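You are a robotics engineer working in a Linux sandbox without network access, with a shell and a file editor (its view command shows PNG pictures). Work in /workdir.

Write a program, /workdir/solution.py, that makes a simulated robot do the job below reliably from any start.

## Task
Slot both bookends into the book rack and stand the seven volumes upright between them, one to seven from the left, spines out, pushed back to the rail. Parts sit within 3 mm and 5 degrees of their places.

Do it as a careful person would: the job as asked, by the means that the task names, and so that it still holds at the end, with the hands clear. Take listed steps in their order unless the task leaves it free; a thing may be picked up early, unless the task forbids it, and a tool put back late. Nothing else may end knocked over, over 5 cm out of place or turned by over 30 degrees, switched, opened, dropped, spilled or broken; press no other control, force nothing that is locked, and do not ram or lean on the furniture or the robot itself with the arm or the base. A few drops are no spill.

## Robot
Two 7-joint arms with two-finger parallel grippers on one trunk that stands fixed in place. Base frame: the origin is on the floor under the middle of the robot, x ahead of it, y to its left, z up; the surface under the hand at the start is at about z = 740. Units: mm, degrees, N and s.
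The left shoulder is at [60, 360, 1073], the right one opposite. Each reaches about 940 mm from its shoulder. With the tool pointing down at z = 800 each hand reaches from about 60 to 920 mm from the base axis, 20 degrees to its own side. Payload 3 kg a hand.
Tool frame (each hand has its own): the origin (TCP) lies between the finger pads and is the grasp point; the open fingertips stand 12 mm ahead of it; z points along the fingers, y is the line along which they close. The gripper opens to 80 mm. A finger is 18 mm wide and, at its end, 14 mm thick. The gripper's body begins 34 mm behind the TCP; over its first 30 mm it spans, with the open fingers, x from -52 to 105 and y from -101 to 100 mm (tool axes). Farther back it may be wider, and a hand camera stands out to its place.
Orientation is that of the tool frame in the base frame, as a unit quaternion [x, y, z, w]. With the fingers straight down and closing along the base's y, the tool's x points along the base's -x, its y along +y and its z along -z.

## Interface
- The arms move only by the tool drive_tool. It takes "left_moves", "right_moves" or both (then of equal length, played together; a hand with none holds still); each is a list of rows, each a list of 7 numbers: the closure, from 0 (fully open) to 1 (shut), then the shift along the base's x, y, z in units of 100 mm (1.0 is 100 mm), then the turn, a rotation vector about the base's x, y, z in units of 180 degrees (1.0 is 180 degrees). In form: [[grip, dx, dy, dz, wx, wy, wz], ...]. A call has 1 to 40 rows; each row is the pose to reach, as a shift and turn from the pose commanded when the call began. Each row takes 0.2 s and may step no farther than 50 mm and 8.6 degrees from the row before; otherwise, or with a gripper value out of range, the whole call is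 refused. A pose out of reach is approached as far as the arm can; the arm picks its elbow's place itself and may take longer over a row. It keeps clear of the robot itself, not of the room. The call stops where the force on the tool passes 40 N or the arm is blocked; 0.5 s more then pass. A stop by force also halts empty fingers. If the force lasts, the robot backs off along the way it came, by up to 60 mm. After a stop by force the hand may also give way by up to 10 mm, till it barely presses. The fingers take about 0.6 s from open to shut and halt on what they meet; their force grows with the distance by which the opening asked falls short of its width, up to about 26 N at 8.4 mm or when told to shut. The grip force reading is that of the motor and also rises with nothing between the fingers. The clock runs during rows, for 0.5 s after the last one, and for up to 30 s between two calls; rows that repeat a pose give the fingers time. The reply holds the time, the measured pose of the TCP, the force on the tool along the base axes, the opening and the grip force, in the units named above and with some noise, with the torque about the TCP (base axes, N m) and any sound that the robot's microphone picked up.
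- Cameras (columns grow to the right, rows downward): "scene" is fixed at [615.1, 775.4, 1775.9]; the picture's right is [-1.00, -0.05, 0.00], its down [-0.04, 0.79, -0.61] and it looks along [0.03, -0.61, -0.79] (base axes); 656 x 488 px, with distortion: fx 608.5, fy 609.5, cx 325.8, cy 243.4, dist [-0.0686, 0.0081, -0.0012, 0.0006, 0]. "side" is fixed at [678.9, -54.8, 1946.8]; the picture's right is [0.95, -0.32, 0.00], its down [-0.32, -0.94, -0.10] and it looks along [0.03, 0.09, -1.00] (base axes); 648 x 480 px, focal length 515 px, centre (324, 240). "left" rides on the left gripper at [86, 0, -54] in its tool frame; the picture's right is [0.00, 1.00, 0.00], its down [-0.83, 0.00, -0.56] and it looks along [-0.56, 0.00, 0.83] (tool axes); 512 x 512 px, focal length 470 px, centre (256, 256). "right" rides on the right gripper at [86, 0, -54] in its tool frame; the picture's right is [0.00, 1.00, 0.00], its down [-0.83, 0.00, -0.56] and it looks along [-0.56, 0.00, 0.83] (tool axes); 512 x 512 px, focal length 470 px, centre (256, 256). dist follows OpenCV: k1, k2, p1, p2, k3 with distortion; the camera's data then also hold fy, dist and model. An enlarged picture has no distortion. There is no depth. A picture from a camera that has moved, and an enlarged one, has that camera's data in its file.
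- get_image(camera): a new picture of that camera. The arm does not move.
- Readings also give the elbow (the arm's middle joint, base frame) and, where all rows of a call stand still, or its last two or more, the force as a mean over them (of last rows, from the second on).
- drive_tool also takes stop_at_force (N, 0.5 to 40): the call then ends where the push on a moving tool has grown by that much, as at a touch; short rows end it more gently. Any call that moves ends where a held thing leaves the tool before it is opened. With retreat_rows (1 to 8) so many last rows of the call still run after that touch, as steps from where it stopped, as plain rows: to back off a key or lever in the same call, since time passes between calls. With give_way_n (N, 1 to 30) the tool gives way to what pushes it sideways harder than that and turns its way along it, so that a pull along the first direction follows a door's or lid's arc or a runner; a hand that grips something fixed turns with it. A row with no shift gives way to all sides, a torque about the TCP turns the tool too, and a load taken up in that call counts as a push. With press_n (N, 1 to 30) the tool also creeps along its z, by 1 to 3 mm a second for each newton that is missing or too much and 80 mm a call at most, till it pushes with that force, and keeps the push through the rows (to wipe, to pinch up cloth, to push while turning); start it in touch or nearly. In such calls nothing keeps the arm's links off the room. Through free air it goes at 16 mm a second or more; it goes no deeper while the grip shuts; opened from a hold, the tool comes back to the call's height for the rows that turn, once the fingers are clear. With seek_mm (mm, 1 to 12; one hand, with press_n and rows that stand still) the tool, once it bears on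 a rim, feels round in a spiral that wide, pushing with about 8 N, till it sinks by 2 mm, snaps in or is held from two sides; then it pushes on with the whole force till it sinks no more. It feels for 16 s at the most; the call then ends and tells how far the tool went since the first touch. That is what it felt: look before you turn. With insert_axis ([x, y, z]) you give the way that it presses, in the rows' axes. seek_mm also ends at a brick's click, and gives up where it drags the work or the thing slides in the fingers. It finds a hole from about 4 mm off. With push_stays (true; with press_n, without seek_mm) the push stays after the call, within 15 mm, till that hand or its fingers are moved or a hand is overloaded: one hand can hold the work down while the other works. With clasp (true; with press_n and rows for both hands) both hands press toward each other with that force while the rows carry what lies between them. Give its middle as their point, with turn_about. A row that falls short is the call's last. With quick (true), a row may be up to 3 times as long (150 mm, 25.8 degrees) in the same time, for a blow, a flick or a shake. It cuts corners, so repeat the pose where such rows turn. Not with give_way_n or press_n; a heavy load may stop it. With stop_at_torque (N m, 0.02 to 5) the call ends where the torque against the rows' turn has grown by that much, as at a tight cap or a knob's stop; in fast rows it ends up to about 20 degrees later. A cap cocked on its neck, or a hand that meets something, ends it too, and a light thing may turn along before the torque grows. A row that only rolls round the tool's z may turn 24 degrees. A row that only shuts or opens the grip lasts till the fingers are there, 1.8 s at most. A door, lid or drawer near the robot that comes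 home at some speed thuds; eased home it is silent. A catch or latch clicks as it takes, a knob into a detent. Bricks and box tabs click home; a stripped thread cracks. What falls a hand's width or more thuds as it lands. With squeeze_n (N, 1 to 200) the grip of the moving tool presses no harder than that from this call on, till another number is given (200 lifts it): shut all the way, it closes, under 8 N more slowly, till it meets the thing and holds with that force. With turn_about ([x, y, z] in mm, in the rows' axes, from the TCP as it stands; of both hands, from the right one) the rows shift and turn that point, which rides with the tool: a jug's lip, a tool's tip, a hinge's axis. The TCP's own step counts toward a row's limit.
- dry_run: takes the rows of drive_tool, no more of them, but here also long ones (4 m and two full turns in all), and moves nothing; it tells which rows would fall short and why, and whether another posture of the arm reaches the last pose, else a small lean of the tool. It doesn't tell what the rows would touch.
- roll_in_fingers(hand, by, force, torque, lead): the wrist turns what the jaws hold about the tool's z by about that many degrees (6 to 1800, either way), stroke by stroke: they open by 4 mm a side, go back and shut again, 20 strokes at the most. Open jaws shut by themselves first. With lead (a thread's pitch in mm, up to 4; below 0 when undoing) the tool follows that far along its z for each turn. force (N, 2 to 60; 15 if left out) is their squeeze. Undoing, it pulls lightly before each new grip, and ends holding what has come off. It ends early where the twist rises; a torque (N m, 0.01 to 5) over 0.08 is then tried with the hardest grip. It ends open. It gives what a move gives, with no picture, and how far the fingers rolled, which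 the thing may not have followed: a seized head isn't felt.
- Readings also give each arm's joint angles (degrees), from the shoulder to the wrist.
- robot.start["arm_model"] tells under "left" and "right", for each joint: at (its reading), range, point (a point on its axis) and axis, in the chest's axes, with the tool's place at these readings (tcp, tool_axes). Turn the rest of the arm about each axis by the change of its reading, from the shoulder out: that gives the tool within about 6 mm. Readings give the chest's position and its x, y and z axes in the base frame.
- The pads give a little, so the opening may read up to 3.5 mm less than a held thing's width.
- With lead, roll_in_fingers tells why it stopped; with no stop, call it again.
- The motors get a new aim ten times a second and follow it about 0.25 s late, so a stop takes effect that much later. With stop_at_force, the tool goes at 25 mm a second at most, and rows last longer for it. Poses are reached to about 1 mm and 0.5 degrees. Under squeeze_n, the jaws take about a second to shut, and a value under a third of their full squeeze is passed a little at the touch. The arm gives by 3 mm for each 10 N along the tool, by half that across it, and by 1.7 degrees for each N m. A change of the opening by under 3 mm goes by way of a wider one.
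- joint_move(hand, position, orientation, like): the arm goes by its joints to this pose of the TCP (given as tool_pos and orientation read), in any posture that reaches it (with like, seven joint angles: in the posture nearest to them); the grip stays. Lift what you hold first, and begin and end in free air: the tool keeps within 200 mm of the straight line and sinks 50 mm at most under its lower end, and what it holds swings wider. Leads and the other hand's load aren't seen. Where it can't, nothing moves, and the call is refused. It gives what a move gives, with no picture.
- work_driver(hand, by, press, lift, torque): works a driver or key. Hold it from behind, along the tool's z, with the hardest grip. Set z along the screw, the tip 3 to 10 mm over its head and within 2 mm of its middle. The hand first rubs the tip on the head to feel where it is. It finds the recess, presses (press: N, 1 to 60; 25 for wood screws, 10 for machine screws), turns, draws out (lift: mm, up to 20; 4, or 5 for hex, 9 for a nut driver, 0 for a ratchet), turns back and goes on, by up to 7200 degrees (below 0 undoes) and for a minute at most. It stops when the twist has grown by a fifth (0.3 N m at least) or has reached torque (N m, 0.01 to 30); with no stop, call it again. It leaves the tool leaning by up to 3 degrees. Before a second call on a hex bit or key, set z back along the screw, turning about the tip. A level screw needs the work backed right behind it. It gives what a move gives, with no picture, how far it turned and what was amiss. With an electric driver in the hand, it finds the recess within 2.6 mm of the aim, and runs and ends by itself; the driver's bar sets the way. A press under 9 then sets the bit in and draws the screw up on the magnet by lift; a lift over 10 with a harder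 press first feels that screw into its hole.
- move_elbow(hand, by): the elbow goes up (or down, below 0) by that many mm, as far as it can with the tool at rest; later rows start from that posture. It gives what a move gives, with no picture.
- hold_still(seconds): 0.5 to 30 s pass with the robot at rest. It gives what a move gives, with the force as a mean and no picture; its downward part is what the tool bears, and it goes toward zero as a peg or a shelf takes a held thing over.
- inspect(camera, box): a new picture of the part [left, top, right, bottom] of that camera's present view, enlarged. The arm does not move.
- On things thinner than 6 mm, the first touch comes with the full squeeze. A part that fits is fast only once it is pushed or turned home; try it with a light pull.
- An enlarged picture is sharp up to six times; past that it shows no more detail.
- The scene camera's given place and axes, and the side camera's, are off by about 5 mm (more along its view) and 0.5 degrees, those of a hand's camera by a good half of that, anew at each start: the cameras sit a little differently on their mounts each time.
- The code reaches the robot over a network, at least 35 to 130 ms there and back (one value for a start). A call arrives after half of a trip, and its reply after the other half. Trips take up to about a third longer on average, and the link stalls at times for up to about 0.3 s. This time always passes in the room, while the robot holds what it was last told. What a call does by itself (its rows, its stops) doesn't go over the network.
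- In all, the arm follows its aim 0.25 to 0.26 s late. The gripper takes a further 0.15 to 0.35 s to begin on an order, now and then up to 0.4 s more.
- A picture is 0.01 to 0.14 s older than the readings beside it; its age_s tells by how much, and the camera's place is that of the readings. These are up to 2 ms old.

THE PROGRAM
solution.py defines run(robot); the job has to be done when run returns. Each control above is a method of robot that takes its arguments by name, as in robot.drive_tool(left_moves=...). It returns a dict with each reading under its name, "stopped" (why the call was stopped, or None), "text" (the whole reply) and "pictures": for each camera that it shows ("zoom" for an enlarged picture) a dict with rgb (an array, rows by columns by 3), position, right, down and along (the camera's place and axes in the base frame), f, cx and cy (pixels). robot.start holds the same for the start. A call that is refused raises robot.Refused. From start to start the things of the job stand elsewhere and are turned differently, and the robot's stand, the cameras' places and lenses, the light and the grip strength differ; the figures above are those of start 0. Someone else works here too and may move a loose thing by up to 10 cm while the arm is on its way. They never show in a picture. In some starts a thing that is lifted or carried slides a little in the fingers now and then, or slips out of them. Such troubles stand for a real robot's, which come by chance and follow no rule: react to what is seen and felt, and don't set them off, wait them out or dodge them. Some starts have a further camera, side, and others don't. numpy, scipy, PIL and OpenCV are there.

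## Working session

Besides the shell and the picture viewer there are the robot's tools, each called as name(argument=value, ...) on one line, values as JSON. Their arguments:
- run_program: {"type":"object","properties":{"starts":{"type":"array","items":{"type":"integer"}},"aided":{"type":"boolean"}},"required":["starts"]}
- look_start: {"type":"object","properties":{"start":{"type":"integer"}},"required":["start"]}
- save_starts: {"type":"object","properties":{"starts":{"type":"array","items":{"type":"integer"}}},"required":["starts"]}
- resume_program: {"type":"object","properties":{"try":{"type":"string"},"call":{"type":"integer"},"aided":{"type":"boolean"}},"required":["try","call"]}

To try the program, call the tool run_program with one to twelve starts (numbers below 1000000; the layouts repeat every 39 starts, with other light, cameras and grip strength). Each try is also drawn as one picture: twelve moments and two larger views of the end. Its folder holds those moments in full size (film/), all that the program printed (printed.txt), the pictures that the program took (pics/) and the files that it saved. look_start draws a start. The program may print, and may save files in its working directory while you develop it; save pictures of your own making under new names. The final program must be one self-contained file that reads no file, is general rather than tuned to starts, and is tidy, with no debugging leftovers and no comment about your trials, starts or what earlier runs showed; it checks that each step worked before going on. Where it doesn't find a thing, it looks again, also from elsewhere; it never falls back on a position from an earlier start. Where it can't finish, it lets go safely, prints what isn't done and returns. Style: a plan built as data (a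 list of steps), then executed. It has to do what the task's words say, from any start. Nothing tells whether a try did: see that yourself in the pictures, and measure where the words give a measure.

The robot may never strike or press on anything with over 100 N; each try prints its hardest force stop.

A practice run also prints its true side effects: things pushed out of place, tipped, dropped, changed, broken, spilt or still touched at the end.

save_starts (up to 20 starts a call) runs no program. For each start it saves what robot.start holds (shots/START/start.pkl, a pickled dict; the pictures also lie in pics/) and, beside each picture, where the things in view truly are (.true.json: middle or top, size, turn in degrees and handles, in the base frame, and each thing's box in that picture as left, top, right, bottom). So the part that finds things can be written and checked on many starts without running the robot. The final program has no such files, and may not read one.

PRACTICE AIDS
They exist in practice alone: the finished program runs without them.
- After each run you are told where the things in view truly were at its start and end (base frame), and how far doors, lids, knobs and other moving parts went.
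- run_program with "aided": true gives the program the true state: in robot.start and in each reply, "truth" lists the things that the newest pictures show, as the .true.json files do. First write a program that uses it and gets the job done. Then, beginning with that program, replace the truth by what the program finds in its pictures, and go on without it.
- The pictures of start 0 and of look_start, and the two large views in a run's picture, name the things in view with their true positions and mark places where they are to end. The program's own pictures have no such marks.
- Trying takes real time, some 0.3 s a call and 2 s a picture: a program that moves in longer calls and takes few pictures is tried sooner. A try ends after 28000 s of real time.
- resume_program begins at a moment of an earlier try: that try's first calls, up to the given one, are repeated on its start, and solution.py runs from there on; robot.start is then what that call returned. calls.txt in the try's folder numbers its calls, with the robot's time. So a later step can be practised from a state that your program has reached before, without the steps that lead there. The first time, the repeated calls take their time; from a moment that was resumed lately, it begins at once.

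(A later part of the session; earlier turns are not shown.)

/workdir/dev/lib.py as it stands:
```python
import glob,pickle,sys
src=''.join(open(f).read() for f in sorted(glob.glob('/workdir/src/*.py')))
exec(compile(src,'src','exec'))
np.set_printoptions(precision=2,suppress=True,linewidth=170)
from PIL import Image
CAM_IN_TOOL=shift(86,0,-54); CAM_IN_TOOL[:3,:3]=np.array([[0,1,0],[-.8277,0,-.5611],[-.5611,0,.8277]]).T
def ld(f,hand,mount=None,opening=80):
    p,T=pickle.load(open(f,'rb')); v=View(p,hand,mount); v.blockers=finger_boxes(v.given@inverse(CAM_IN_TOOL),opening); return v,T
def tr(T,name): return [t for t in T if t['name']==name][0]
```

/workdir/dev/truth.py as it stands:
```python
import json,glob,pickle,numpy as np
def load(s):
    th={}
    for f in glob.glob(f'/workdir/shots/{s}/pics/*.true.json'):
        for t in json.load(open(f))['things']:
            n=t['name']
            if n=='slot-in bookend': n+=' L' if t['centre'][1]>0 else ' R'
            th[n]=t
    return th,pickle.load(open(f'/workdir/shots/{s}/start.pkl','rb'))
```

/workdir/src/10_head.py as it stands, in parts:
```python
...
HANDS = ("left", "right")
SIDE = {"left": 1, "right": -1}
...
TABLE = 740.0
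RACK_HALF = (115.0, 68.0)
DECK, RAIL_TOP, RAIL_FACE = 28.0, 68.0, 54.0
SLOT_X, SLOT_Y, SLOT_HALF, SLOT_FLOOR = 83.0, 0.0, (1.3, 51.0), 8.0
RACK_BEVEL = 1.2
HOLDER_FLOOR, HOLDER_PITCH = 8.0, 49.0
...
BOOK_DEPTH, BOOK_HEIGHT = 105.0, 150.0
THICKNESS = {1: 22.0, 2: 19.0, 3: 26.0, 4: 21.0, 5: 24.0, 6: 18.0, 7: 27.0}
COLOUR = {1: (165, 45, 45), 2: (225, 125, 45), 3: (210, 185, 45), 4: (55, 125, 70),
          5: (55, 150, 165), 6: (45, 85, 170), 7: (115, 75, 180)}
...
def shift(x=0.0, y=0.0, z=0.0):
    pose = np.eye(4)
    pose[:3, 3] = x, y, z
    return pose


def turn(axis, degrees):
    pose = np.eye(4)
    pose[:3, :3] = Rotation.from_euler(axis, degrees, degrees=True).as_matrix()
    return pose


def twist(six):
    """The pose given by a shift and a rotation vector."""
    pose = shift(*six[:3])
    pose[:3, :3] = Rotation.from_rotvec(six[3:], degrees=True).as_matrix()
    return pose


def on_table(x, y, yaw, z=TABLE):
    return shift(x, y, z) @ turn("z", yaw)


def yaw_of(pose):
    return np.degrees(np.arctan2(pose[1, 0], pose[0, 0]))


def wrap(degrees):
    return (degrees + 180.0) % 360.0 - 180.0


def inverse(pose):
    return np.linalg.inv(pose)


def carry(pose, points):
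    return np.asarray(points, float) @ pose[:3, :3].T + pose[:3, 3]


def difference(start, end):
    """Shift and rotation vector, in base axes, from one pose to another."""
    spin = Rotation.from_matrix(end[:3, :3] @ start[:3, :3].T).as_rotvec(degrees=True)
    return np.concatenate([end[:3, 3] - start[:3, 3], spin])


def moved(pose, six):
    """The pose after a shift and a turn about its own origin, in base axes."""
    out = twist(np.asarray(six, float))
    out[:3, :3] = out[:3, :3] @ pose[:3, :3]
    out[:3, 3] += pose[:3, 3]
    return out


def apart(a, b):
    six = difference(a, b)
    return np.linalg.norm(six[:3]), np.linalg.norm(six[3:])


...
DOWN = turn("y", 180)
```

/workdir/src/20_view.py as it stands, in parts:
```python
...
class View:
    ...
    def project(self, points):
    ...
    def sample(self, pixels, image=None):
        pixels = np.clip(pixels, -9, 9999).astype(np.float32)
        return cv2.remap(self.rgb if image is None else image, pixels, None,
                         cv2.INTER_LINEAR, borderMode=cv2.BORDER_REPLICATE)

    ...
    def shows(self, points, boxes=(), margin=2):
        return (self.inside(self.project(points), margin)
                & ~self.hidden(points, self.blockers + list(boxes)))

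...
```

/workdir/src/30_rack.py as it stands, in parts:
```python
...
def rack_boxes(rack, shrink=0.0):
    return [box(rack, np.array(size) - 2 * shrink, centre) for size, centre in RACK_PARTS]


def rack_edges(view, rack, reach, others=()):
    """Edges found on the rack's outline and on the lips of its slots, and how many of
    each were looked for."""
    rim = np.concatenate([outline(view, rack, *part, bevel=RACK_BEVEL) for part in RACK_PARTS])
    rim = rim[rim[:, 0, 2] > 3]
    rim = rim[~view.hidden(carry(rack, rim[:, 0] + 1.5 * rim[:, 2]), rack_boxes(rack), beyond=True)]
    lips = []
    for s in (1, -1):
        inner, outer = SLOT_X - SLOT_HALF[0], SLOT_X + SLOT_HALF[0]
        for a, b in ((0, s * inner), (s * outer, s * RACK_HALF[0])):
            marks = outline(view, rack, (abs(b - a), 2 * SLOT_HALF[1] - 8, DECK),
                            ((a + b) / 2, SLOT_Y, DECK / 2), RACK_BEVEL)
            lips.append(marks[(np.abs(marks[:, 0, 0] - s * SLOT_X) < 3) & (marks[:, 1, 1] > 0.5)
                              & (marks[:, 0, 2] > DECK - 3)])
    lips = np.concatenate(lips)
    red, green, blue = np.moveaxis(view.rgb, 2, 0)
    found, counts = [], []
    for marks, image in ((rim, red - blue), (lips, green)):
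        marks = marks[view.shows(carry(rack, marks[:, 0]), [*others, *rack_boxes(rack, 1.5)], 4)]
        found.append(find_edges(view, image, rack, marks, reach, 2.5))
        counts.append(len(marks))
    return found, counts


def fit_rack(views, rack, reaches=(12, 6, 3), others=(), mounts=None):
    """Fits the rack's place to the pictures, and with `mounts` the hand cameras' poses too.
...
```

View /workdir/start0/pics/000_scene.png

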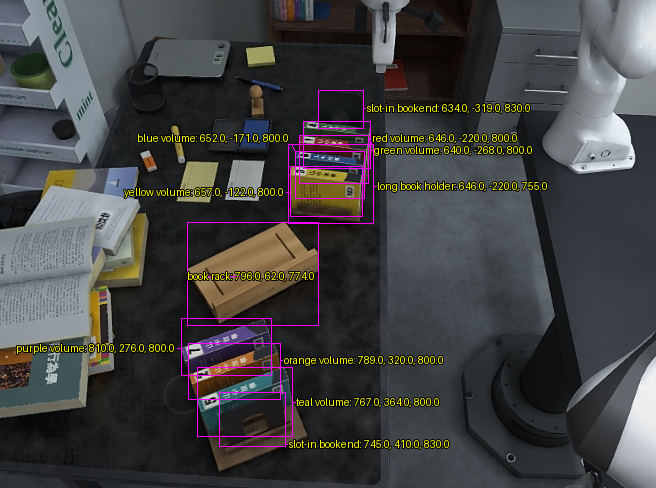

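```bash
cd /workdir; cat dev/sheet.py; python dev/sheet.py runs/009_start40 3 survey_left survey_right end_left book_red rack_left0 rack_right2; cat > dev/lay.py <<'E'
import sys; sys.path.insert(0,'/workdir/dev')
from truth import load
import numpy as np
for s in range(39):
    t,st=load(s)
    def f(n):
        if n not in t: return '      --       '
        return '(%4d %4d %4d)'%(*t[n]['centre'][:2],t[n]['yaw'])
    print('%2d'%s,'rack',f('book rack'),'purple',f('purple volume'),'endL',f('slot-in bookend L'),'yellow',f('yellow volume'),'endR',f('slot-in bookend R'),'side' if 'side' in st['pictures'] else '')
E
python dev/lay.py
```

```text
import sys,pickle,numpy as np,cv2
from PIL import Image
d=sys.argv[1]; names=sys.argv[3:]; cols=int(sys.argv[2])
ims=[]
for n in names:
    im=np.array(Image.open(f'{d}/{n}').convert('RGB')) if n.endswith(('.png','.jpg')) else pickle.load(open(f'{d}/{n}.pkl','rb'))[0]['rgb']
    ims.append(cv2.resize(im,(512,512)))
while len(ims)%cols: ims.append(np.zeros_like(ims[0]))
Image.fromarray(np.vstack([np.hstack(ims[i:i+cols]) for i in range(0,len(ims),cols)])).save('/workdir/pics/a.png')
 0 rack ( 796   62   36) purple ( 810  276  -64) endL ( 745  410  -64) yellow ( 657 -122  -97) endR ( 634 -319  -97) side
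 1 rack ( 805   46  123) purple ( 716  236  -85) endL ( 703  384  -85) yellow ( 650 -155 -101) endR ( 611 -349 -101) side
 2 rack ( 781  -63  118) purple ( 583  134  -87) endL ( 575  283  -87) yellow ( 527 -178  -81) endR ( 559 -374  -81) side
 3 rack ( 752  -52   79) purple ( 520   68  -91) endL ( 524  217  -91) yellow ( 592 -282 -103) endR ( 549 -475 -103) side
 4 rack ( 805   61 -174) purple ( 682  240  -89) endL ( 680  389  -89) yellow ( 666 -201  -84) endR ( 688 -398  -84) side
 5 rack ( 839   56   20) purple ( 727  205  -88) endL ( 722  353  -88) yellow ( 697 -140  -86) endR ( 711 -337  -86) side
 6 rack ( 825   20   -1) purple ( 714  170  -79) endL ( 686  316  -79) yellow ( 678 -109 -100) endR ( 646 -304 -100) side
 7 rack ( 757    9  -92) purple ( 689  181  -87) endL ( 681  329  -87) yellow ( 592 -199  -81) endR ( 624 -394  -81) side
 8 rack ( 760   68  150) purple ( 813  251  -76) endL ( 777  395  -76) yellow ( 752 -121 -107) endR ( 694 -310 -107) side
 9 rack ( 616   15  135) purple ( 548  231  -89) endL ( 545  380  -89) yellow ( 502 -185  -82) endR ( 528 -381  -82) side
10 rack ( 716  -90 -123) purple ( 575  119  -78) endL ( 544  264  -78) yellow ( 592 -297 -109) endR ( 528 -484 -109) side
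11 rack ( 813  -41  152) purple ( 768  137  -89) endL ( 766  286  -89) yellow ( 789 -279  -89) endR ( 791 -477  -89) side
12 rack ( 841   40 -115) purple ( 658  237  -98) endL ( 679  384  -98) yellow ( 686 -169 -102) endR ( 647 -363 -102) side
13 rack ( 751   82  -43) purple ( 674  278  -75) endL ( 635  422  -75) yellow ( 562 -138  -89) endR ( 565 -336  -89) side
14 rack ( 871 -127  -91) purple ( 648   -7 -106) endL ( 689  137 -106) yellow ( 660 -295  -78) endR ( 703 -489  -78) side
15 rack ( 657  -51 -177) purple ( 540  116  -85) endL ( 527  265  -85) yellow ( 602 -271 -113) endR ( 523 -453 -113) side
16 rack ( 833   83 -108) purple ( 821  282  -79) endL ( 792  428  -79) yellow ( 675 -101  -87) endR ( 684 -299  -87) side
17 rack ( 435  -12   -3) purple ( 489  178 -120) endL ( 562  308 -120) yellow ( 348 -206  -98) endR ( 322 -402  -98) side
18 rack ( 776  -69  146) purple ( 770  100  -89) endL ( 768  249  -89) yellow ( 718 -261  -99) endR ( 687 -457  -99) side
19 rack ( 856  -11   53) purple ( 690  190  -87) endL ( 682  339  -87) yellow ( 647 -216  -77) endR ( 692 -409  -77) side
20 rack ( 808  -58  -84) purple ( 730  118  -87) endL ( 723  267  -87) yellow ( 694 -249 -109) endR ( 631 -437 -109) side
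21 rack ( 799  -79  163) purple ( 707  130 -108) endL ( 754  271 -108) yellow ( 625 -243  -82) endR ( 654 -439  -82) side
22 rack ( 829   -6  100) purple ( 784  178  -94) endL ( 795  326  -94) yellow ( 713 -227  -91) endR ( 709 -425  -91) side
23 rack ( 814   38  -96) purple ( 719  219  -93) endL ( 727  367  -93) yellow ( 801 -147  -95) endR ( 786 -344  -95) side
24 rack ( 805  -54 -124) purple ( 677  140  -92) endL ( 682  288  -92) yellow ( 676 -274  -82) endR ( 704 -470  -82) side
25 rack ( 717   88 -168) purple ( 656  266 -103) endL ( 691  411 -103) yellow ( 532  -78  -80) endR ( 565 -274  -80) side
26 rack ( 697  -42  -91) purple ( 677  183  -81) endL ( 654  330  -81) yellow ( 607 -216  -80) endR ( 643 -411  -80) side
27 rack ( 820    7 -173) purple ( 683  173 -115) endL ( 745  308 -115) yellow ( 684 -202  -80) endR ( 719 -396  -80) side
28 rack ( 673  -46  -96) purple ( 573  163  -65) endL ( 510  297  -65) yellow ( 470 -181  -88) endR ( 477 -378  -88) side
29 rack ( 820  -20  117) purple ( 813  187  -92) endL ( 817  336  -92) yellow ( 692 -225  -95) endR ( 673 -423  -95) side
30 rack ( 712  -32   -5) purple ( 639  118 -111) endL ( 692  258 -111) yellow ( 629 -220  -86) endR ( 642 -418  -86) side
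31 rack ( 659  -98  -22) purple ( 752   74  -74) endL ( 712  218  -74) yellow ( 564 -291  -80) endR ( 598 -486  -80) side
32 rack ( 663  -57  -90) purple ( 668  175  -84) endL ( 651  323  -84) yellow ( 590 -240  -95) endR ( 574 -438  -95) side
33 rack ( 704   44  160) purple ( 730  200  -95) endL ( 744  348  -95) yellow ( 705 -102  -90) endR ( 707 -300  -90) side
34 rack ( 834   25  -80) purple ( 753  221  -91) endL ( 755  370  -91) yellow ( 734 -192  -94) endR ( 722 -390  -94) side
35 rack ( 864   21   71) purple ( 753  224  -73) endL ( 710  366  -73) yellow ( 634 -184  -76) endR ( 680 -377  -76) side
36 rack ( 756  -26 -163) purple ( 525  116  -88) endL ( 520  265  -88) yellow ( 565 -232  -88) endR ( 573 -430  -88) side
37 rack ( 724  -51   87) purple ( 742  140  -87) endL ( 735  289  -87) yellow ( 704 -268  -95) endR ( 686 -465  -95) side
38 rack ( 860  -77 -177) purple ( 800  116 -105) endL ( 839  259 -105) yellow ( 686 -289  -74) endR ( 740 -479  -74) side
```

View /workdir/pics/a.png

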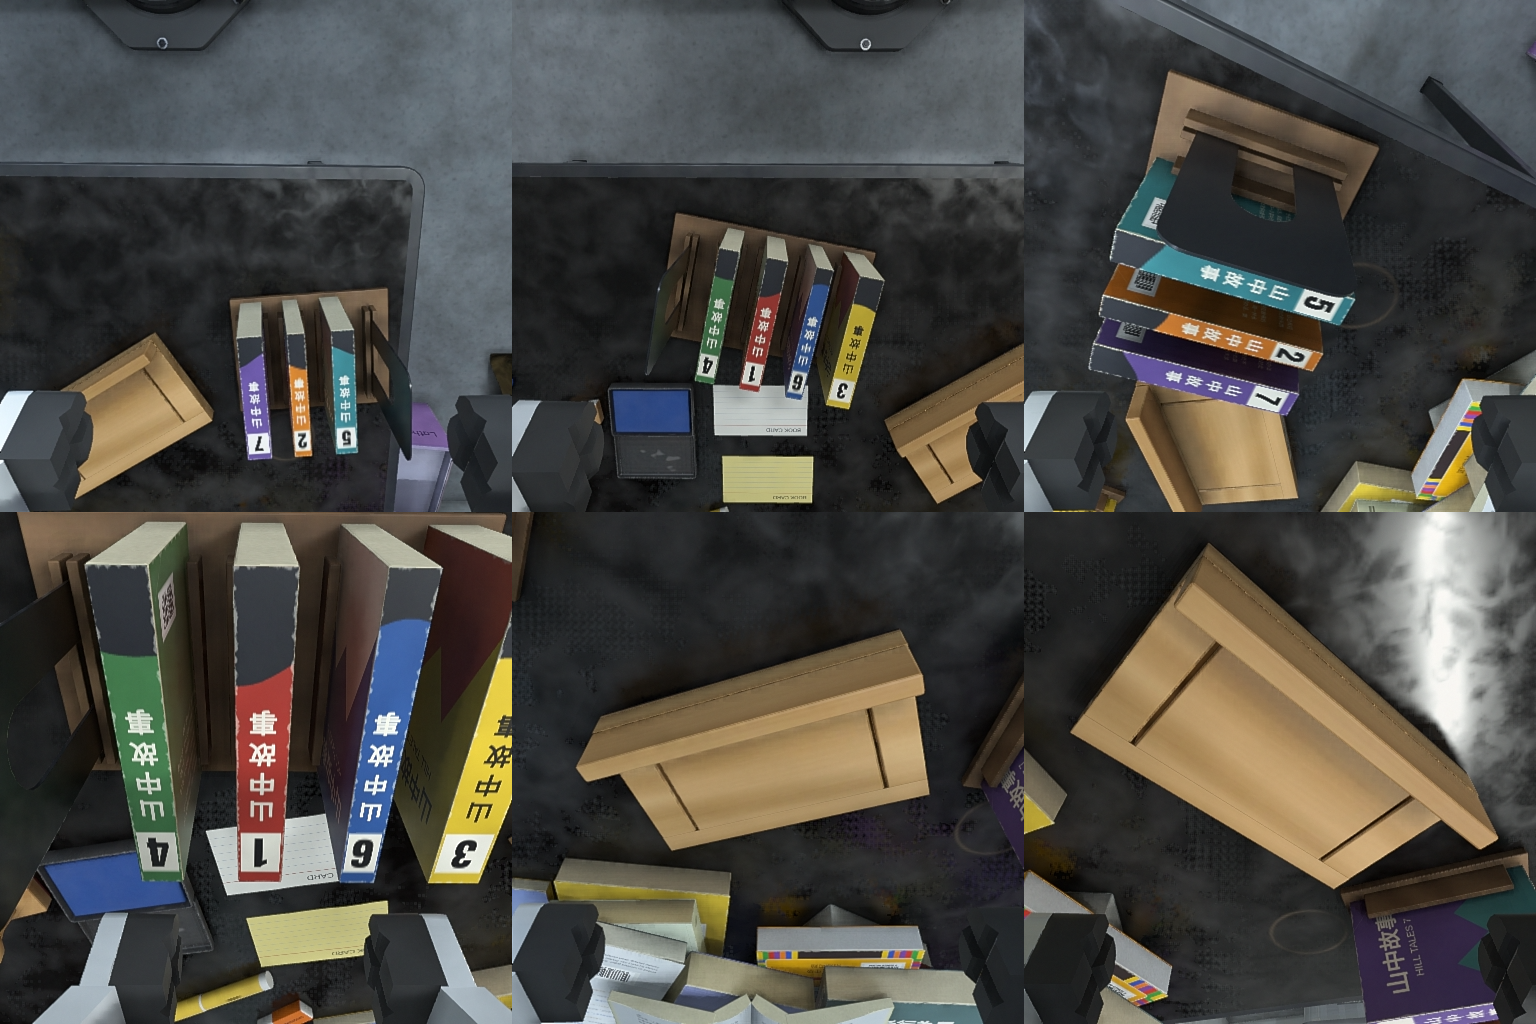

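```bash
cd /workdir; cat > dev/t_slot.py <<'E'
exec(open('/workdir/dev/lib.py').read())
M=pickle.load(open('dev/mounts009.pkl','rb'))
rows=[];ends=[]
for s in (40,45,50,53,56,62,72,77):
    vs=[]
    for h in HANDS:
        for k in range(3):
            v,T=ld(f'runs/009_start{s}/rack_{h}{k}.pkl',h,M[s][h]); vs.append(v)
    t=tr(T,'book rack'); r0=on_table(*t['centre'][:2],t['yaw'])
    r,sh=fit_rack(vs,r0,(5,3,2))
    for v in vs:
        eye=carry(inverse(r),v.eye)
        for sg in (1,-1):
            xs=np.arange(74,92,.1); ys=np.arange(-40,0,1.)
            P=carry(r,np.stack([*np.meshgrid(sg*xs,ys,indexing='ij'),np.full((len(xs),len(ys)),28.)],-1))
            if not v.shows(P,rack_boxes(r,1.5)).all(): continue
            g=v.sample(v.project(P))[...,1].mean(1); top=np.interp(xs,[xs[10],xs[-10]],[g[:20].mean(),g[-20:].mean()])
            d=1-g/top; half=d.max()/2; w=xs[d>half]
            slope=(sg*eye[0]-83)/(eye[2]-28)
            rows.append((slope,w.min(),w.max(),d.max()))
            ys=np.arange(-66,-35,.1); xs=np.arange(w.mean()-.5,w.mean()+.6,.25)
            P=carry(r,np.stack([*np.meshgrid(sg*xs,ys,indexing='ij'),np.full((len(xs),len(ys)),28.)],-1))
            g=v.sample(v.project(P))[...,1].mean(0); mid=(g[:60].mean()+g[-60:].mean())/2
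            ends.append(((eye[1]+51)/(eye[2]-28),ys[g<mid].min()))
rows=np.array(sorted(rows))
for c in np.array_split(rows,10): print(np.median(c,0))
for c in np.array_split(np.array(sorted(ends)),6): print(np.median(c,0))
E
python dev/t_slot.py; grep -h -i "bookend" runs/00[4-8]*/printed.txt | head -20; ls runs/006_start32 runs/006_start32/pics
```

```text
[-1.1  79.3  81.7   0.62]
[-1.03 79.3  81.75  0.59]
[-0.88 79.65 82.15  0.68]
[-0.59 79.7  82.55  0.68]
[-0.43 80.1  83.5   0.71]
[-0.15 80.55 84.45  0.65]
[ 0.07 80.9  84.2   0.73]
[ 0.3  81.3  84.5   0.65]
[ 0.4  81.7  84.7   0.68]
[ 0.48 81.9  84.8   0.68]
[ -0.61 -50.35]
[ -0.43 -50.25]
[ -0.05 -50.3 ]
[  0.33 -50.2 ]
[  0.69 -49.85]
[  0.98 -49.75]
runs/006_start32:
calls.txt
film
film.png
g1.pkl
g2.pkl
g3.pkl
pics
printed.txt
solution.py

runs/006_start32/pics:
000_left.json
000_left.png
000_right.json
000_right.png
000_scene.json
000_scene.png
000_side.json
000_side.png
003_scene.json
003_scene.png
017_scene.json
017_scene.png
021_scene.json
021_scene.png
030_left.json
030_left.png
033_left.json
033_left.png
035_left.json
035_left.png
```

```bash
cd /workdir; cat > dev/t_slot2.py <<'E'
exec(open('/workdir/dev/lib.py').read())
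M=pickle.load(open('dev/mounts009.pkl','rb'))
ends=[];ims=[]
for s in (40,45,50,53,56,62,72,77):
    vs=[]
    for h in HANDS:
        for k in range(3):
            v,T=ld(f'runs/009_start{s}/rack_{h}{k}.pkl',h,M[s][h]); vs.append(v)
    t=tr(T,'book rack'); r0=on_table(*t['centre'][:2],t['yaw'])
    r,sh=fit_rack(vs,r0,(5,3,2))
    for v in vs:
        eye=carry(inverse(r),v.eye)
        for sg in (1,-1):
            if abs(sg*eye[0]-82.5)/(eye[2]-28)>.25 or eye[1]>40: continue
            ys=np.arange(35,60,.1); xs=np.arange(82,83.1,.25)
            P=carry(r,np.stack([*np.meshgrid(sg*xs,ys,indexing='ij'),np.full((len(xs),len(ys)),28.)],-1))
            g=v.sample(v.project(P))[...,1].mean(0); print(s,'%.2f'%((eye[1]-51)/(eye[2]-28)),g[100:220:10].round())
            ys=np.arange(-75,75,.25); xs=np.arange(70,95,.25)
            P=carry(r,np.stack([*np.meshgrid(sg*xs,ys,indexing='ij'),np.full((len(xs),len(ys)),28.)],-1))
            ims.append(v.sample(v.project(P)))
Image.fromarray(np.vstack(ims[:6]).astype(np.uint8)).save('pics/a.png')
E
python dev/t_slot2.py; tail -30 runs/006_start32/printed.txt | cut -c1-220
```

```text
45 -0.98 [37. 32. 33. 29. 24. 32. 53. 72. 74. 73. 57. 38.]
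50 -0.79 [22. 21. 18. 19. 16. 17. 25. 38. 41. 37. 36. 32.]
53 -1.00 [ 48.  49.  49.  50.  51.  57.  76. 103.  98.  90.  76.  68.]
53 -0.99 [ 51.  52.  55.  56.  55.  59.  83. 101. 100.  97.  81.  65.]
53 -0.96 [49. 48. 48. 49. 52. 63. 84. 99. 92. 88. 71. 61.]
53 -0.87 [50. 47. 45. 45. 46. 51. 76. 88. 78. 75. 73. 83.]
56 -1.00 [42. 35. 29. 27. 23. 29. 45. 62. 66. 62. 50. 36.]
62 -0.94 [40. 44. 46. 48. 49. 52. 84. 85. 78. 75. 79. 94.]
62 -0.89 [36. 38. 42. 47. 49. 50. 66. 81. 75. 74. 70. 58.]
62 -0.99 [42. 41. 44. 45. 47. 53. 71. 91. 79. 81. 61. 53.]
62 -0.81 [43. 42. 46. 44. 45. 43. 58. 65. 55. 56. 58. 74.]
72 -0.87 [17. 18. 19. 23. 27. 33. 46. 54. 53. 50. 44. 48.]
77 -0.84 [29. 25. 24. 25. 26. 25. 38. 58. 57. 54. 48. 45.]
mv left [ 500.  400. 1100.] -> [499.7, 399.7, 1100.7] F [0.9, 0.2, 0.3] T [-0.02, 0.01, 0.0] w 79.9 0.0  t 1.9
mv right [663. -57. 900.] -> [664.0, -56.9, 900.9] F [0.0, 0.5, 0.1] T [0.02, 0.01, 0.03] w 0.0 33.6  t 4.9
{'name': 'book rack', 'centre': [663.0, -57.0, 774.0], 'size': [230.0, 136.0, 68.0], 'yaw': -90.0, 'tilt': 0, 'foot_top_z': [740.0, 808.0]}
mv right [663. -57. 790.] -> [665.3, -60.1, 788.8] F [-0.4, 0.4, 0.0] T [0.02, -0.05, -0.02] w 0.0 33.8  t 6.6
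mv right [663. -57. 760.] -> [663.7, -57.5, 780.4] F [-0.7, 0.2, 0.2] T [0.02, 0.0, -0.01] w 0.0 33.3 stopped in row 11 (right hand): the force on the tool changed by as mu t 9.5
   still [663.8, -57.4, 780.5] [0.2, 0.2, -0.1] [0.01, 0.0, 0.0] 0.0 33.4
mv right [663. -57. 860.] -> [663.8, -56.2, 859.4] F [-0.5, -0.4, -1.1] T [0.0, 0.04, 0.02] w 0.0 33.2  t 13.1
mv right [725. -57. 860.] -> [724.5, -56.7, 860.4] F [0.5, 0.5, 0.2] T [-0.02, 0.04, -0.01] w 40.2 0.2  t 16.6
mv right [725. -57. 792.] -> [723.7, -56.7, 791.8] F [0.4, -1.0, -0.2] T [-0.04, -0.02, 0.01] w 40.2 0.1  t 18.4
mv right [725. -57. 792.] -> [723.5, -56.6, 791.8] F [-1.6, 0.3, 0.7] T [0.05, 0.01, -0.15] w 14.1 42.8  t 20.6
   still [723.5, -56.6, 791.8] [-1.4, 0.5, 0.9] [-0.1, 0.25, -0.16] 14.1 43.0
mv right [725. -57. 850.] -> [725.2, -56.8, 851.1] F [-0.6, 0.6, -13.6] T [-0.01, -0.68, -0.05] w 14.1 43.5  t 27.2
   still [725.1, -56.6, 850.9] [0.1, 0.7, -13.6] [0.03, -0.71, -0.01] 14.1 42.4
[{'name': 'book rack', 'centre': [665.0, -58.0, 832.0], 'size': [230.0, 136.0, 68.0], 'yaw': -90.0, 'tilt': 1, 'foot_top_z': [797.0, 868.0]}]
mv right [815. -57. 850.] -> [809.7, -57.4, 848.8] F [0.5, -0.5, -13.4] T [-0.56, -0.39, -0.05] w 14.1 42.8  t 33.7
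   still [809.7, -57.0, 849.4] [0.6, 0.2, -13.4] [-0.54, -0.36, -0.01] 14.1 43.3
[{'name': 'book rack', 'centre': [776.0, -6.0, 831.0], 'size': [230.0, 136.0, 68.0], 'yaw': -148.0, 'tilt': 0, 'foot_top_z': [796.0, 866.0]}]
mv right [815. -57. 790.] -> [808.7, -57.7, 811.6] F [-0.1, -0.2, -13.5] T [-0.58, -0.37, -0.04] w 14.1 43.2  t 40.1
   still [808.7, -57.8, 811.4] [0.9, -0.1, -13.5] [-0.57, -0.38, -0.03] 14.1 43.1
mv right [815. -57. 790.] -> [808.5, -58.5, 812.1] F [-0.5, 0.5, -0.4] T [-0.01, -0.02, 0.01] w 39.7 0.1  t 44.8
mv right [ 815.  -57. 1000.] -> [805.8, -58.0, 952.8] F [-0.1, 0.2, 1.5] T [0.03, 0.02, -0.01] w 39.7 0.2  t 46.5
mv right [ 600.  -60. 1050.] -> [591.6, -60.0, 1001.3] F [-0.5, 0.1, -0.4] T [0.01, -0.03, 0.0] w 39.7 0.1  t 50.5
mv left [ 560.  200. 1020.] -> [559.4, 199.9, 1020.1] F [-0.1, 0.9, 0.1] T [-0.01, -0.01, -0.02] w 79.9 0.0  t 53.9
mv right [ 600.  -60. 1050.] -> [592.8, -60.0, 1002.0] F [-0.9, 0.8, 0.1] T [-0.02, 0.04, -0.03] w 39.7 0.1  t 57.0
mv right [ 600.  -60. 1050.] -> [592.1, -60.6, 1002.4] F [0.6, -0.6, -0.4] T [0.01, 0.06, 0.0] w 39.7 0.1  t 60.2
[592.1, -60.6, 1002.4] [0.722, -0.692, -0.002, -0.005]
```

```bash
cd /workdir
sed -i 's/^SLOT_X, SLOT_Y, SLOT_HALF, SLOT_FLOOR = .*/SLOT_X, SLOT_HALF, SLOT_FLOOR = 82.5, (1.7, 50.6), 8.0/; s/^RACK_BEVEL = 1.2/RACK_BEVEL, SLOT_BEVEL = 1.2, 2.2/' src/10_head.py
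sed -i 's/((a + b) \/ 2, SLOT_Y, DECK \/ 2), RACK_BEVEL)/((a + b) \/ 2, 0, DECK \/ 2), SLOT_BEVEL)/; s/- s \* SLOT_X) < 3)/- s * SLOT_X) < 4.5)/; s/> DECK - 3)/> DECK - 4)/' src/30_rack.py
python dev/t_cal.py
cat > dev/t_reach.py <<'E'
exec(open('/workdir/dev/lib.py').read())
sys.path.insert(0,'dev'); from truth import load
def spare(hand,tool):
    z=tool[:3,2]; r=tool[:3,3]-207*z-np.array([60,SIDE[hand]*360,1073]); a=r@z
    return 719-np.hypot(a,np.sqrt(r@r-a*a)-88)
for s in range(39):
    t,_=load(s); t=t['book rack']; R=on_table(*t['centre'][:2],t['yaw'])
    def best(x,out,lim=45):
        return max((spare(h,R@shift(x,61,52)@turn('x',o)@turn('y',a)@DOWN),h[0],a,o) for h in HANDS for a in range(-lim,lim+1,15) for o in (out,-out))
    c0=best(0,0,0); c=best(0,0)
    if c0[0]<8: print(s,t['centre'],t['yaw'],'down %.0f'%c0[0],'centre %.0f %s %d'%c[:3],'| ends',['%.0f %s %d'%max(best(x,o) for x in(-100,100))[:3] for o in (0,10,20,30)], 'centre out',['%.0f'%best(0,o)[0] for o in (10,20,30)])
E
python dev/t_reach.py
```

```text
40 [0.21 0.11 0.06] [0.98 1.  ] [-3.79  0.58 -0.1   0.06 -0.04 -0.32] [-2.88 -0.55  4.22  0.28 -0.15 -0.05] med 0.21 1.9s
45 [ 0.21 -0.45 -0.22] [1. 1.] [ 0.23  1.35  4.05 -0.02 -0.11  0.01] [-4.23  1.61  1.47  0.18 -0.19 -0.1 ] med 0.17 1.8s
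50 [0.47 1.18 0.34] [1. 1.] [ 0.52  1.01 -2.82  0.03 -0.07 -0.07] [ 0.96 -0.59 -3.36  0.14 -0.11  0.15] med 0.11 1.6s
53 [-0.62  0.2  -0.29] [0.99 1.  ] [ 0.26 -2.21  2.77 -0.24 -0.08  0.02] [ 1.64 -1.33 -0.73  0.22 -0.06 -0.09] med 0.17 1.5s
56 [-0.53 -0.22 -0.63] [1. 1.] [-1.1   1.02 -2.47 -0.   -0.36  0.03] [ 1.02 -0.34  3.1   0.14  0.23  0.17] med 0.17 1.2s
62 [-0.4  -0.05 -0.01] [0.98 1.  ] [-2.43 -0.24 -2.5  -0.25 -0.15  0.03] [ 1.08 -1.94 -2.93  0.17 -0.19 -0.15] med 0.15 1.2s
72 [ 0.02  1.45 -0.17] [0.95 1.  ] [ 2.01  1.22  1.47  0.27  0.04 -0.24] [-1.05 -0.22  0.28 -0.13 -0.18 -0.07] med 0.24 2.4s
77 [ 0.07  0.41 -0.41] [1. 1.] [ 3.76  1.93 -1.2   0.06 -0.18 -0.19] [-2.04  2.39  1.08  0.06 -0.03 -0.15] med 0.15 1.7s
('', 'back', 'top') 1361 model outside by 0.03 mm, mad 0.07
('', 'front', 'deck') 1232 model outside by -0.02 mm, mad 0.10
('', 'railface', 'top') 110 model outside by 0.09 mm, mad 0.09
('end', '', 'deck') 1529 model outside by -0.11 mm, mad 0.12
('end', '', 'top') 67 model outside by 0.65 mm, mad 0.18
('end', 'back', '') 667 model outside by -0.18 mm, mad 0.39
('end', 'back', 'deck') 45 model outside by -0.42 mm, mad 0.24
('end', 'front', '') 204 model outside by 0.08 mm, mad 0.21
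('end', 'railface', '') 302 model outside by 0.14 mm, mad 0.18
('lip', 'in') 774 model outside by 0.14 mm, mad 0.14
('lip', 'out') 289 model outside by -0.01 mm, mad 0.11
4 [805.0, 61.0, 774.0] -174.0 down -30 centre 62 r 45 | ends ['150 r 45', '152 r 45', '152 r 45', '151 r 45'] centre out ['64', '65', '64']
5 [839.0, 56.0, 774.0] 20.0 down 6 centre 85 l -45 | ends ['152 l -45', '162 l -45', '168 l -45', '170 l -45'] centre out ['93', '98', '98']
6 [825.0, 20.0, 774.0] -1.0 down -12 centre 79 l -45 | ends ['168 l -45', '169 l -45', '169 l -45', '168 l -45'] centre out ['81', '82', '81']
7 [757.0, 9.0, 774.0] -92.0 down -33 centre 5 r 45 | ends ['33 r 45', '53 r 30', '73 r 30', '87 r 30'] centre out ['23', '40', '53']
12 [841.0, 40.0, 774.0] -115.0 down -101 centre -34 r 45 | ends ['32 r 45', '43 r 45', '51 r 45', '55 r 45'] centre out ['-24', '-17', '-14']
14 [871.0, -127.0, 774.0] -91.0 down -99 centre -79 r 45 | ends ['-69 r 30', '-40 r 15', '-14 r 15', '5 r 15'] centre out ['-54', '-32', '-15']
16 [833.0, 83.0, 774.0] -108.0 down -79 centre -55 r 45 | ends ['4 r 45', '18 r 45', '28 r 45', '33 r 45'] centre out ['-43', '-19', '2']
19 [856.0, -11.0, 774.0] 53.0 down -15 centre 52 r -45 | ends ['135 r -45', '140 r -45', '141 r -45', '140 r -45'] centre out ['56', '57', '66']
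20 [808.0, -58.0, 774.0] -84.0 down -62 centre -45 r 45 | ends ['-10 l -45', '8 l -45', '23 l -30', '38 r 15'] centre out ['-19', '3', '21']
23 [814.0, 38.0, 774.0] -96.0 down -75 centre -48 r 45 | ends ['-12 r 45', '7 r 45', '23 r 30', '36 r 30'] centre out ['-30', '-9', '9']
24 [805.0, -54.0, 774.0] -124.0 down -37 centre 43 r 45 | ends ['113 r 45', '123 r 45', '129 r 45', '130 r 45'] centre out ['52', '56', '57']
27 [820.0, 7.0, 774.0] -173.0 down -23 centre 69 r 45 | ends ['161 r 45', '162 r 45', '161 r 45', '161 r 45'] centre out ['71', '71', '71']
34 [834.0, 25.0, 774.0] -80.0 down -91 centre -40 l -45 | ends ['-5 l -45', '14 l -45', '31 l -30', '44 l -30'] centre out ['-23', '-10', '0']
35 [864.0, 21.0, 774.0] 71.0 down -8 centre 31 r -45 | ends ['93 r -45', '105 r -45', '114 r -45', '118 r -45'] centre out ['42', '50', '70']
38 [860.0, -77.0, 774.0] -177.0 down -30 centre 63 r 45 | ends ['155 r 45', '156 r 45', '156 r 45', '156 r 45'] centre out ['64', '64', '64']
```

```bash
cd /workdir
cat >> src/30_rack.py <<'E'


def rack_guesses(view, count=3, cell=5.0):
    """The places, best first, where the picture has a rack-sized patch of light wood."""
    xs, ys = np.arange(150, 1200, cell), np.arange(-600, 600, cell)
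    plan, shown = view.plan(xs, ys, TABLE + DECK + 8)
    hue, saturation, value = np.moveaxis(cv2.cvtColor(plan / 255, cv2.COLOR_RGB2HSV), 2, 0)
    wood = (np.abs(hue - 34) < 15) & (saturation > 0.2) & (saturation < 0.8) & shown
    if wood.sum() < 150:
        return []
    wood = wood * np.clip(value / np.percentile(value[wood], 75), 0, 1)
    evidence = ((wood - 0.3) * shown).astype(np.float32)
    u, v = np.meshgrid(*[np.arange(-32, 33) * cell] * 2, indexing="ij")
    yaws, scores = np.arange(0, 180, 6), []
    for yaw in np.radians(yaws):
        beyond = np.maximum(np.abs(u * np.cos(yaw) + v * np.sin(yaw)) - RACK_HALF[0],
                            np.abs(v * np.cos(yaw) - u * np.sin(yaw)) - RACK_HALF[1])
        kernel = (beyond < 0) - 1.5 * ((beyond > 8) & (beyond < 28))
        scores.append(cv2.filter2D(evidence, -1, kernel, borderType=cv2.BORDER_CONSTANT))
    best, which = np.max(scores, 0), np.argmax(scores, 0)
    peaks = np.argwhere((best == maximum_filter(best, 21)) & (best > 250))
    peaks = sorted(peaks, key=lambda p: -best[tuple(p)])[:count]
    return [on_table(xs[i], ys[j], yaws[which[i, j]]) for i, j in peaks]


def spot_rack(view, others=()):
    """The rack's pose if the picture shows it beyond doubt, else None."""
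    for guess in rack_guesses(view):
        fits = [fit_rack([view], guess @ turn("z", flip), (24, 12, 6, 3), others) for flip in (0, 180)]
        rack, (rim, lips) = max(fits, key=lambda fit: sum(fit[1]))
        if rim > 0.7 and lips > 0.5:
            return rack
    return None
E
cat > src/40_parts.py <<'E'


# ---------------------------------------------------------------- seeing volumes and bookends

LYING = turn("z", -90) @ turn("x", -90)


class Pattern:
    """What a flat face looks like: points in its thing's frame, each with a colour."""

    def __init__(self, points, colours):
        self.points, self.colours = points, np.asarray(colours, np.float32)

    def likeness(self, view, poses, keep):
        points, wanted = self.points[keep], self.colours[keep].ravel()
        placed = points @ poses[:, :3, :3].transpose(0, 2, 1) + poses[:, None, :3, 3]
        seen = view.sample(view.project(placed)).reshape(len(poses), -1)
        seen, wanted = seen - seen.mean(1, keepdims=True), wanted - wanted.mean()
        return seen @ wanted / (np.linalg.norm(seen, axis=1) * np.linalg.norm(wanted) + 1e-6)

    def align(self, view, pose, ranges, others=()):
        """The pose that fits the picture best, and how well (1 is perfectly). `ranges` tells
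        how far it may be shifted along, and turned about, each of its own axes."""
        keep = view.shows(carry(pose, self.points), others)
        if keep.mean() < 0.2:
            return pose, 0.0
        ranges = np.asarray(ranges, float)
        thinned = keep & (np.random.default_rng(0).random(len(keep)) < 500 / keep.sum())
        offsets = np.array(list(itertools.product(
            *[np.linspace(-r, r, 2 * int(np.ceil(r / 2)) + 1) for r in ranges])))
        scores = np.concatenate([self.likeness(view, pose @ twist(part), thinned)
                                 for part in np.array_split(offsets, len(offsets) // 2000 + 1)])
        best, step = offsets[scores.argmax()], 1.0
        moves = np.array(list(itertools.product(*[(0, -1, 1) if r else (0,) for r in ranges])))
        while step > 0.04:
            tried = np.clip(best + step * moves, -1.5 * ranges, 1.5 * ranges)
            scores = self.likeness(view, pose @ twist(tried), keep)
            best, step = tried[scores.argmax()], step if scores.max() > scores[0] + 1e-5 else step / 2
        return pose @ twist(best), float(scores.max())


def drawn_spine(number):
    """A sketch of a volume's spine down to the end of its title, in cells of 1 mm."""
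    width = int(4 * THICKNESS[number])
    image = np.full((448, width, 3), COLOUR[number], np.float32)
    image[30:135, 6:-6] = 230
    digit = np.zeros((140, 140), np.uint8)
    cv2.putText(digit, str(number), (20, 110), cv2.FONT_HERSHEY_SIMPLEX, 3, 1, 16)
    left, top, across, down = cv2.boundingRect(digit)
    half = 14 if number == 1 else 20
    digit = cv2.resize(digit[top:top + down, left:left + across], (2 * half, 76))
    image[44:120, width // 2 - half:width // 2 + half][digit > 0] = 25
    ink = 25 if sum(COLOUR[number]) > 420 else 230
    for top in (163, 224, 284, 345):
        letter = image[top:top + 46, width // 2 - 22:width // 2 + 22]
        letter += 0.5 * (ink - letter)
    return cv2.resize(image, None, fx=0.25, fy=0.25, interpolation=cv2.INTER_AREA)


def spine_points(number, length):
    down, across = np.mgrid[:length, :int(THICKNESS[number])].reshape(2, -1) + 0.5
    return np.column_stack([across - THICKNESS[number] / 2, np.full(len(down), -BOOK_DEPTH / 2),
                            BOOK_HEIGHT / 2 - down])


def sketched_spine(number):
    sketch = drawn_spine(number)
    return Pattern(spine_points(number, len(sketch)), sketch.reshape(-1, 3))


def photographed_spine(view, number, book):
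    points = spine_points(number, int(BOOK_HEIGHT))
    points = points[view.shows(carry(book, points))]
    soft = cv2.GaussianBlur(view.rgb, None, 1.0)
    return Pattern(points, view.sample(view.project(carry(book, points))[None], soft)[0])


def spot_volumes(view, numbers):
    """The poses of those of the volumes that the picture shows lying spine up."""
    level = TABLE + HOLDER_FLOOR + BOOK_DEPTH
    xs, ys = np.arange(150, 1100, 2.0), np.arange(-700, 700, 2.0)
    plan, shown = view.plan(xs, ys, level)
    colourful = shown & (np.ptp(plan, axis=2) > 0.35 * plan.max(2) + 8)
    grey = cv2.GaussianBlur(plan.min(2), None, 1.5)
    labels = np.argwhere((grey == maximum_filter(grey, 7)) & shown
                         & (cv2.blur(colourful.astype(np.float32), (21, 21)) > 0.12))
    contrast = grey - cv2.blur(grey, (21, 21))
    labels = sorted(labels, key=lambda p: -contrast[tuple(p)])[:60]
    to_label = LYING @ shift(0, BOOK_DEPTH / 2, 20 - BOOK_HEIGHT / 2)
    poses = np.array([on_table(xs[i], ys[j], heading, level) @ to_label @ shift(across, 0, along)
                      for i, j in labels for heading in range(0, 360, 8)
                      for across, along in ((0, 0), (5, 0), (-5, 0), (0, 10), (0, -10))]).reshape(-1, 4, 4)
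    matches = []
    for number in numbers if len(poses) else ():
        spine = sketched_spine(number)
        scores = spine.likeness(view, poses, slice(None, None, 17))
        for _ in range(3):
            book, score = spine.align(view, poses[scores.argmax()], (6, 0, 10, 0, 8, 0))
            matches.append((score, number, book))
            scores[np.linalg.norm(poses[:, :3, 3] - poses[scores.argmax(), :3, 3], axis=1) < 20] = -1
    found = {}
    for score, number, book in sorted(matches, key=lambda match: -match[0]):
        if (score > 0.7 and number not in found and view.shows(carry(book, spine_points(number, 60))).all()
                and all(apart(book, other)[0] > 30 for other, _ in found.values())):
            found[number] = book, score
    return found
E
python - <<'E'
import re
p='/workdir/src/10_head.py'; s=open(p).read()
s=s.replace('''    """The pose given by a shift and a rotation vector."""
    pose = shift(*six[:3])
    pose[:3, :3] = Rotation.from_rotvec(six[3:], degrees=True).as_matrix()
    return pose''','''    """The pose given by a shift and a rotation vector; or many of them."""
    six = np.array(six, float)
    pose = np.tile(np.eye(4), six.shape[:-1] + (1, 1))
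    pose[..., :3, 3] = six[..., :3]
    pose[..., :3, :3] = Rotation.from_rotvec(six[..., 3:], degrees=True).as_matrix()
    return pose''').replace("out = twist(np.asarray(six, float))","out = twist(six)")
open(p,'w').write(s)
E
cat > dev/t_spot.py <<'E'
exec(open('/workdir/dev/lib.py').read())
import time
N={'red':1,'orange':2,'yellow':3,'green':4,'teal':5,'blue':6,'purple':7}
print(LYING[:3,:3])
for s in (40,45,50,53,56,62,72,77):
    for h in HANDS:
        v,T=ld(f'runs/009_start{s}/survey_{h}.pkl',h); t0=time.time()
        f=spot_volumes(v,range(1,8)); t1=time.time()
        tt={N[t['name'].split()[0]]:t for t in T if 'volume' in t['name']}
        out=[]
        for n in sorted(set(f)|set(tt)):
            if n not in f: out.append(f'{n}:miss')
            elif n not in tt: out.append(f'{n}:FALSE {f[n][1]:.2f}')
            else: out.append('%d:%.2f %.0fmm %.0fd'%(n,f[n][1],np.linalg.norm(f[n][0][:2,3]-tt[n]['centre'][:2]),wrap(yaw_of(f[n][0])-tt[n]['yaw'])))
        r=spot_rack(v); t=[t for t in T if t['name']=='book rack']
        print(s,h[0],out,'%.1fs'%(t1-t0),'rack',None if r is None else difference(on_table(*t[0]['centre'][:2],t[0]['yaw']),r)[[0,1,5]],'%.1fs'%(time.time()-t1))
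E
python dev/t_spot.py
```

```text
[[ 0.  0.  1.]
 [-1.  0.  0.]
 [ 0. -1.  0.]]
40 l ['1:0.72 544mm 16d', '2:miss', '3:miss', '4:miss', '5:0.88 3mm -0d', '6:miss', '7:0.89 3mm 0d'] 5.8s rack [-0.93  2.84 -0.29] 0.4s
40 r ['1:0.88 6mm -1d', '2:miss', '3:0.92 7mm -0d', '4:miss', '5:miss', '6:miss', '7:miss'] 5.5s rack None 0.8s
45 l ['1:0.72 427mm 21d', '2:miss', '3:0.71 203mm 12d', '4:miss', '5:0.90 1mm 0d', '6:miss', '7:0.89 1mm 0d'] 5.8s rack [-1.84 -0.16  0.43] 0.5s
45 r ['1:0.88 6mm 0d', '2:miss', '3:0.92 6mm 0d', '4:miss', '5:miss', '6:miss', '7:miss'] 4.7s rack None 0.5s
50 l ['1:miss', '2:0.87 2mm 0d', '3:miss', '4:miss', '5:0.82 2mm 0d', '6:miss', '7:miss'] 5.0s rack [-0.56  2.43  0.24] 0.4s
50 r ['1:miss', '2:miss', '3:miss', '4:miss', '5:miss', '6:miss', '7:miss'] 5.4s rack [0.77 1.38 0.44] 0.4s
53 l ['1:miss', '2:miss', '3:miss', '4:miss', '5:miss', '6:0.75 432mm -28d', '7:miss'] 3.8s rack None 0.4s
53 r ['1:miss', '2:miss', '3:0.93 3mm 0d', '4:miss', '5:miss', '6:miss', '7:miss'] 7.1s rack [-12.95   0.02  -1.22] 0.4s
56 l ['1:miss', '2:miss', '3:0.73 289mm -176d', '4:miss', '5:0.86 4mm 0d', '6:miss', '7:0.85 5mm 1d'] 6.5s rack None 0.6s
56 r ['1:0.88 4mm 1d', '2:miss', '3:0.92 3mm 0d', '4:miss', '5:miss', '6:miss', '7:miss'] 5.5s rack None 0.4s
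62 l ['1:miss', '2:0.86 5mm 0d', '3:miss', '4:miss', '5:miss', '6:miss', '7:0.86 6mm 0d'] 5.7s rack None 0.7s
62 r ['1:miss', '2:miss', '3:miss', '4:miss', '5:miss', '6:miss', '7:miss'] 4.6s rack None 0.6s
72 l ['1:0.76 448mm -5d', '2:miss', '3:miss', '4:miss', '5:miss', '6:miss', '7:miss'] 5.3s rack [ 0.51 -2.6  -0.22] 0.4s
72 r ['1:0.89 5mm 0d', '2:miss', '3:0.92 4mm 0d', '4:miss', '5:miss', '6:miss', '7:miss'] 5.3s rack None 0.6s
77 l ['1:miss', '2:miss', '3:miss', '4:miss', '5:miss', '6:miss', '7:miss'] 4.2s rack None 0.7s
77 r ['1:0.90 3mm 0d', '2:0.71 254mm -160d', '3:0.93 3mm -0d', '4:miss', '5:miss', '6:miss', '7:miss'] 7.2s rack [-2.74  2.34 -0.48] 0.6s
```

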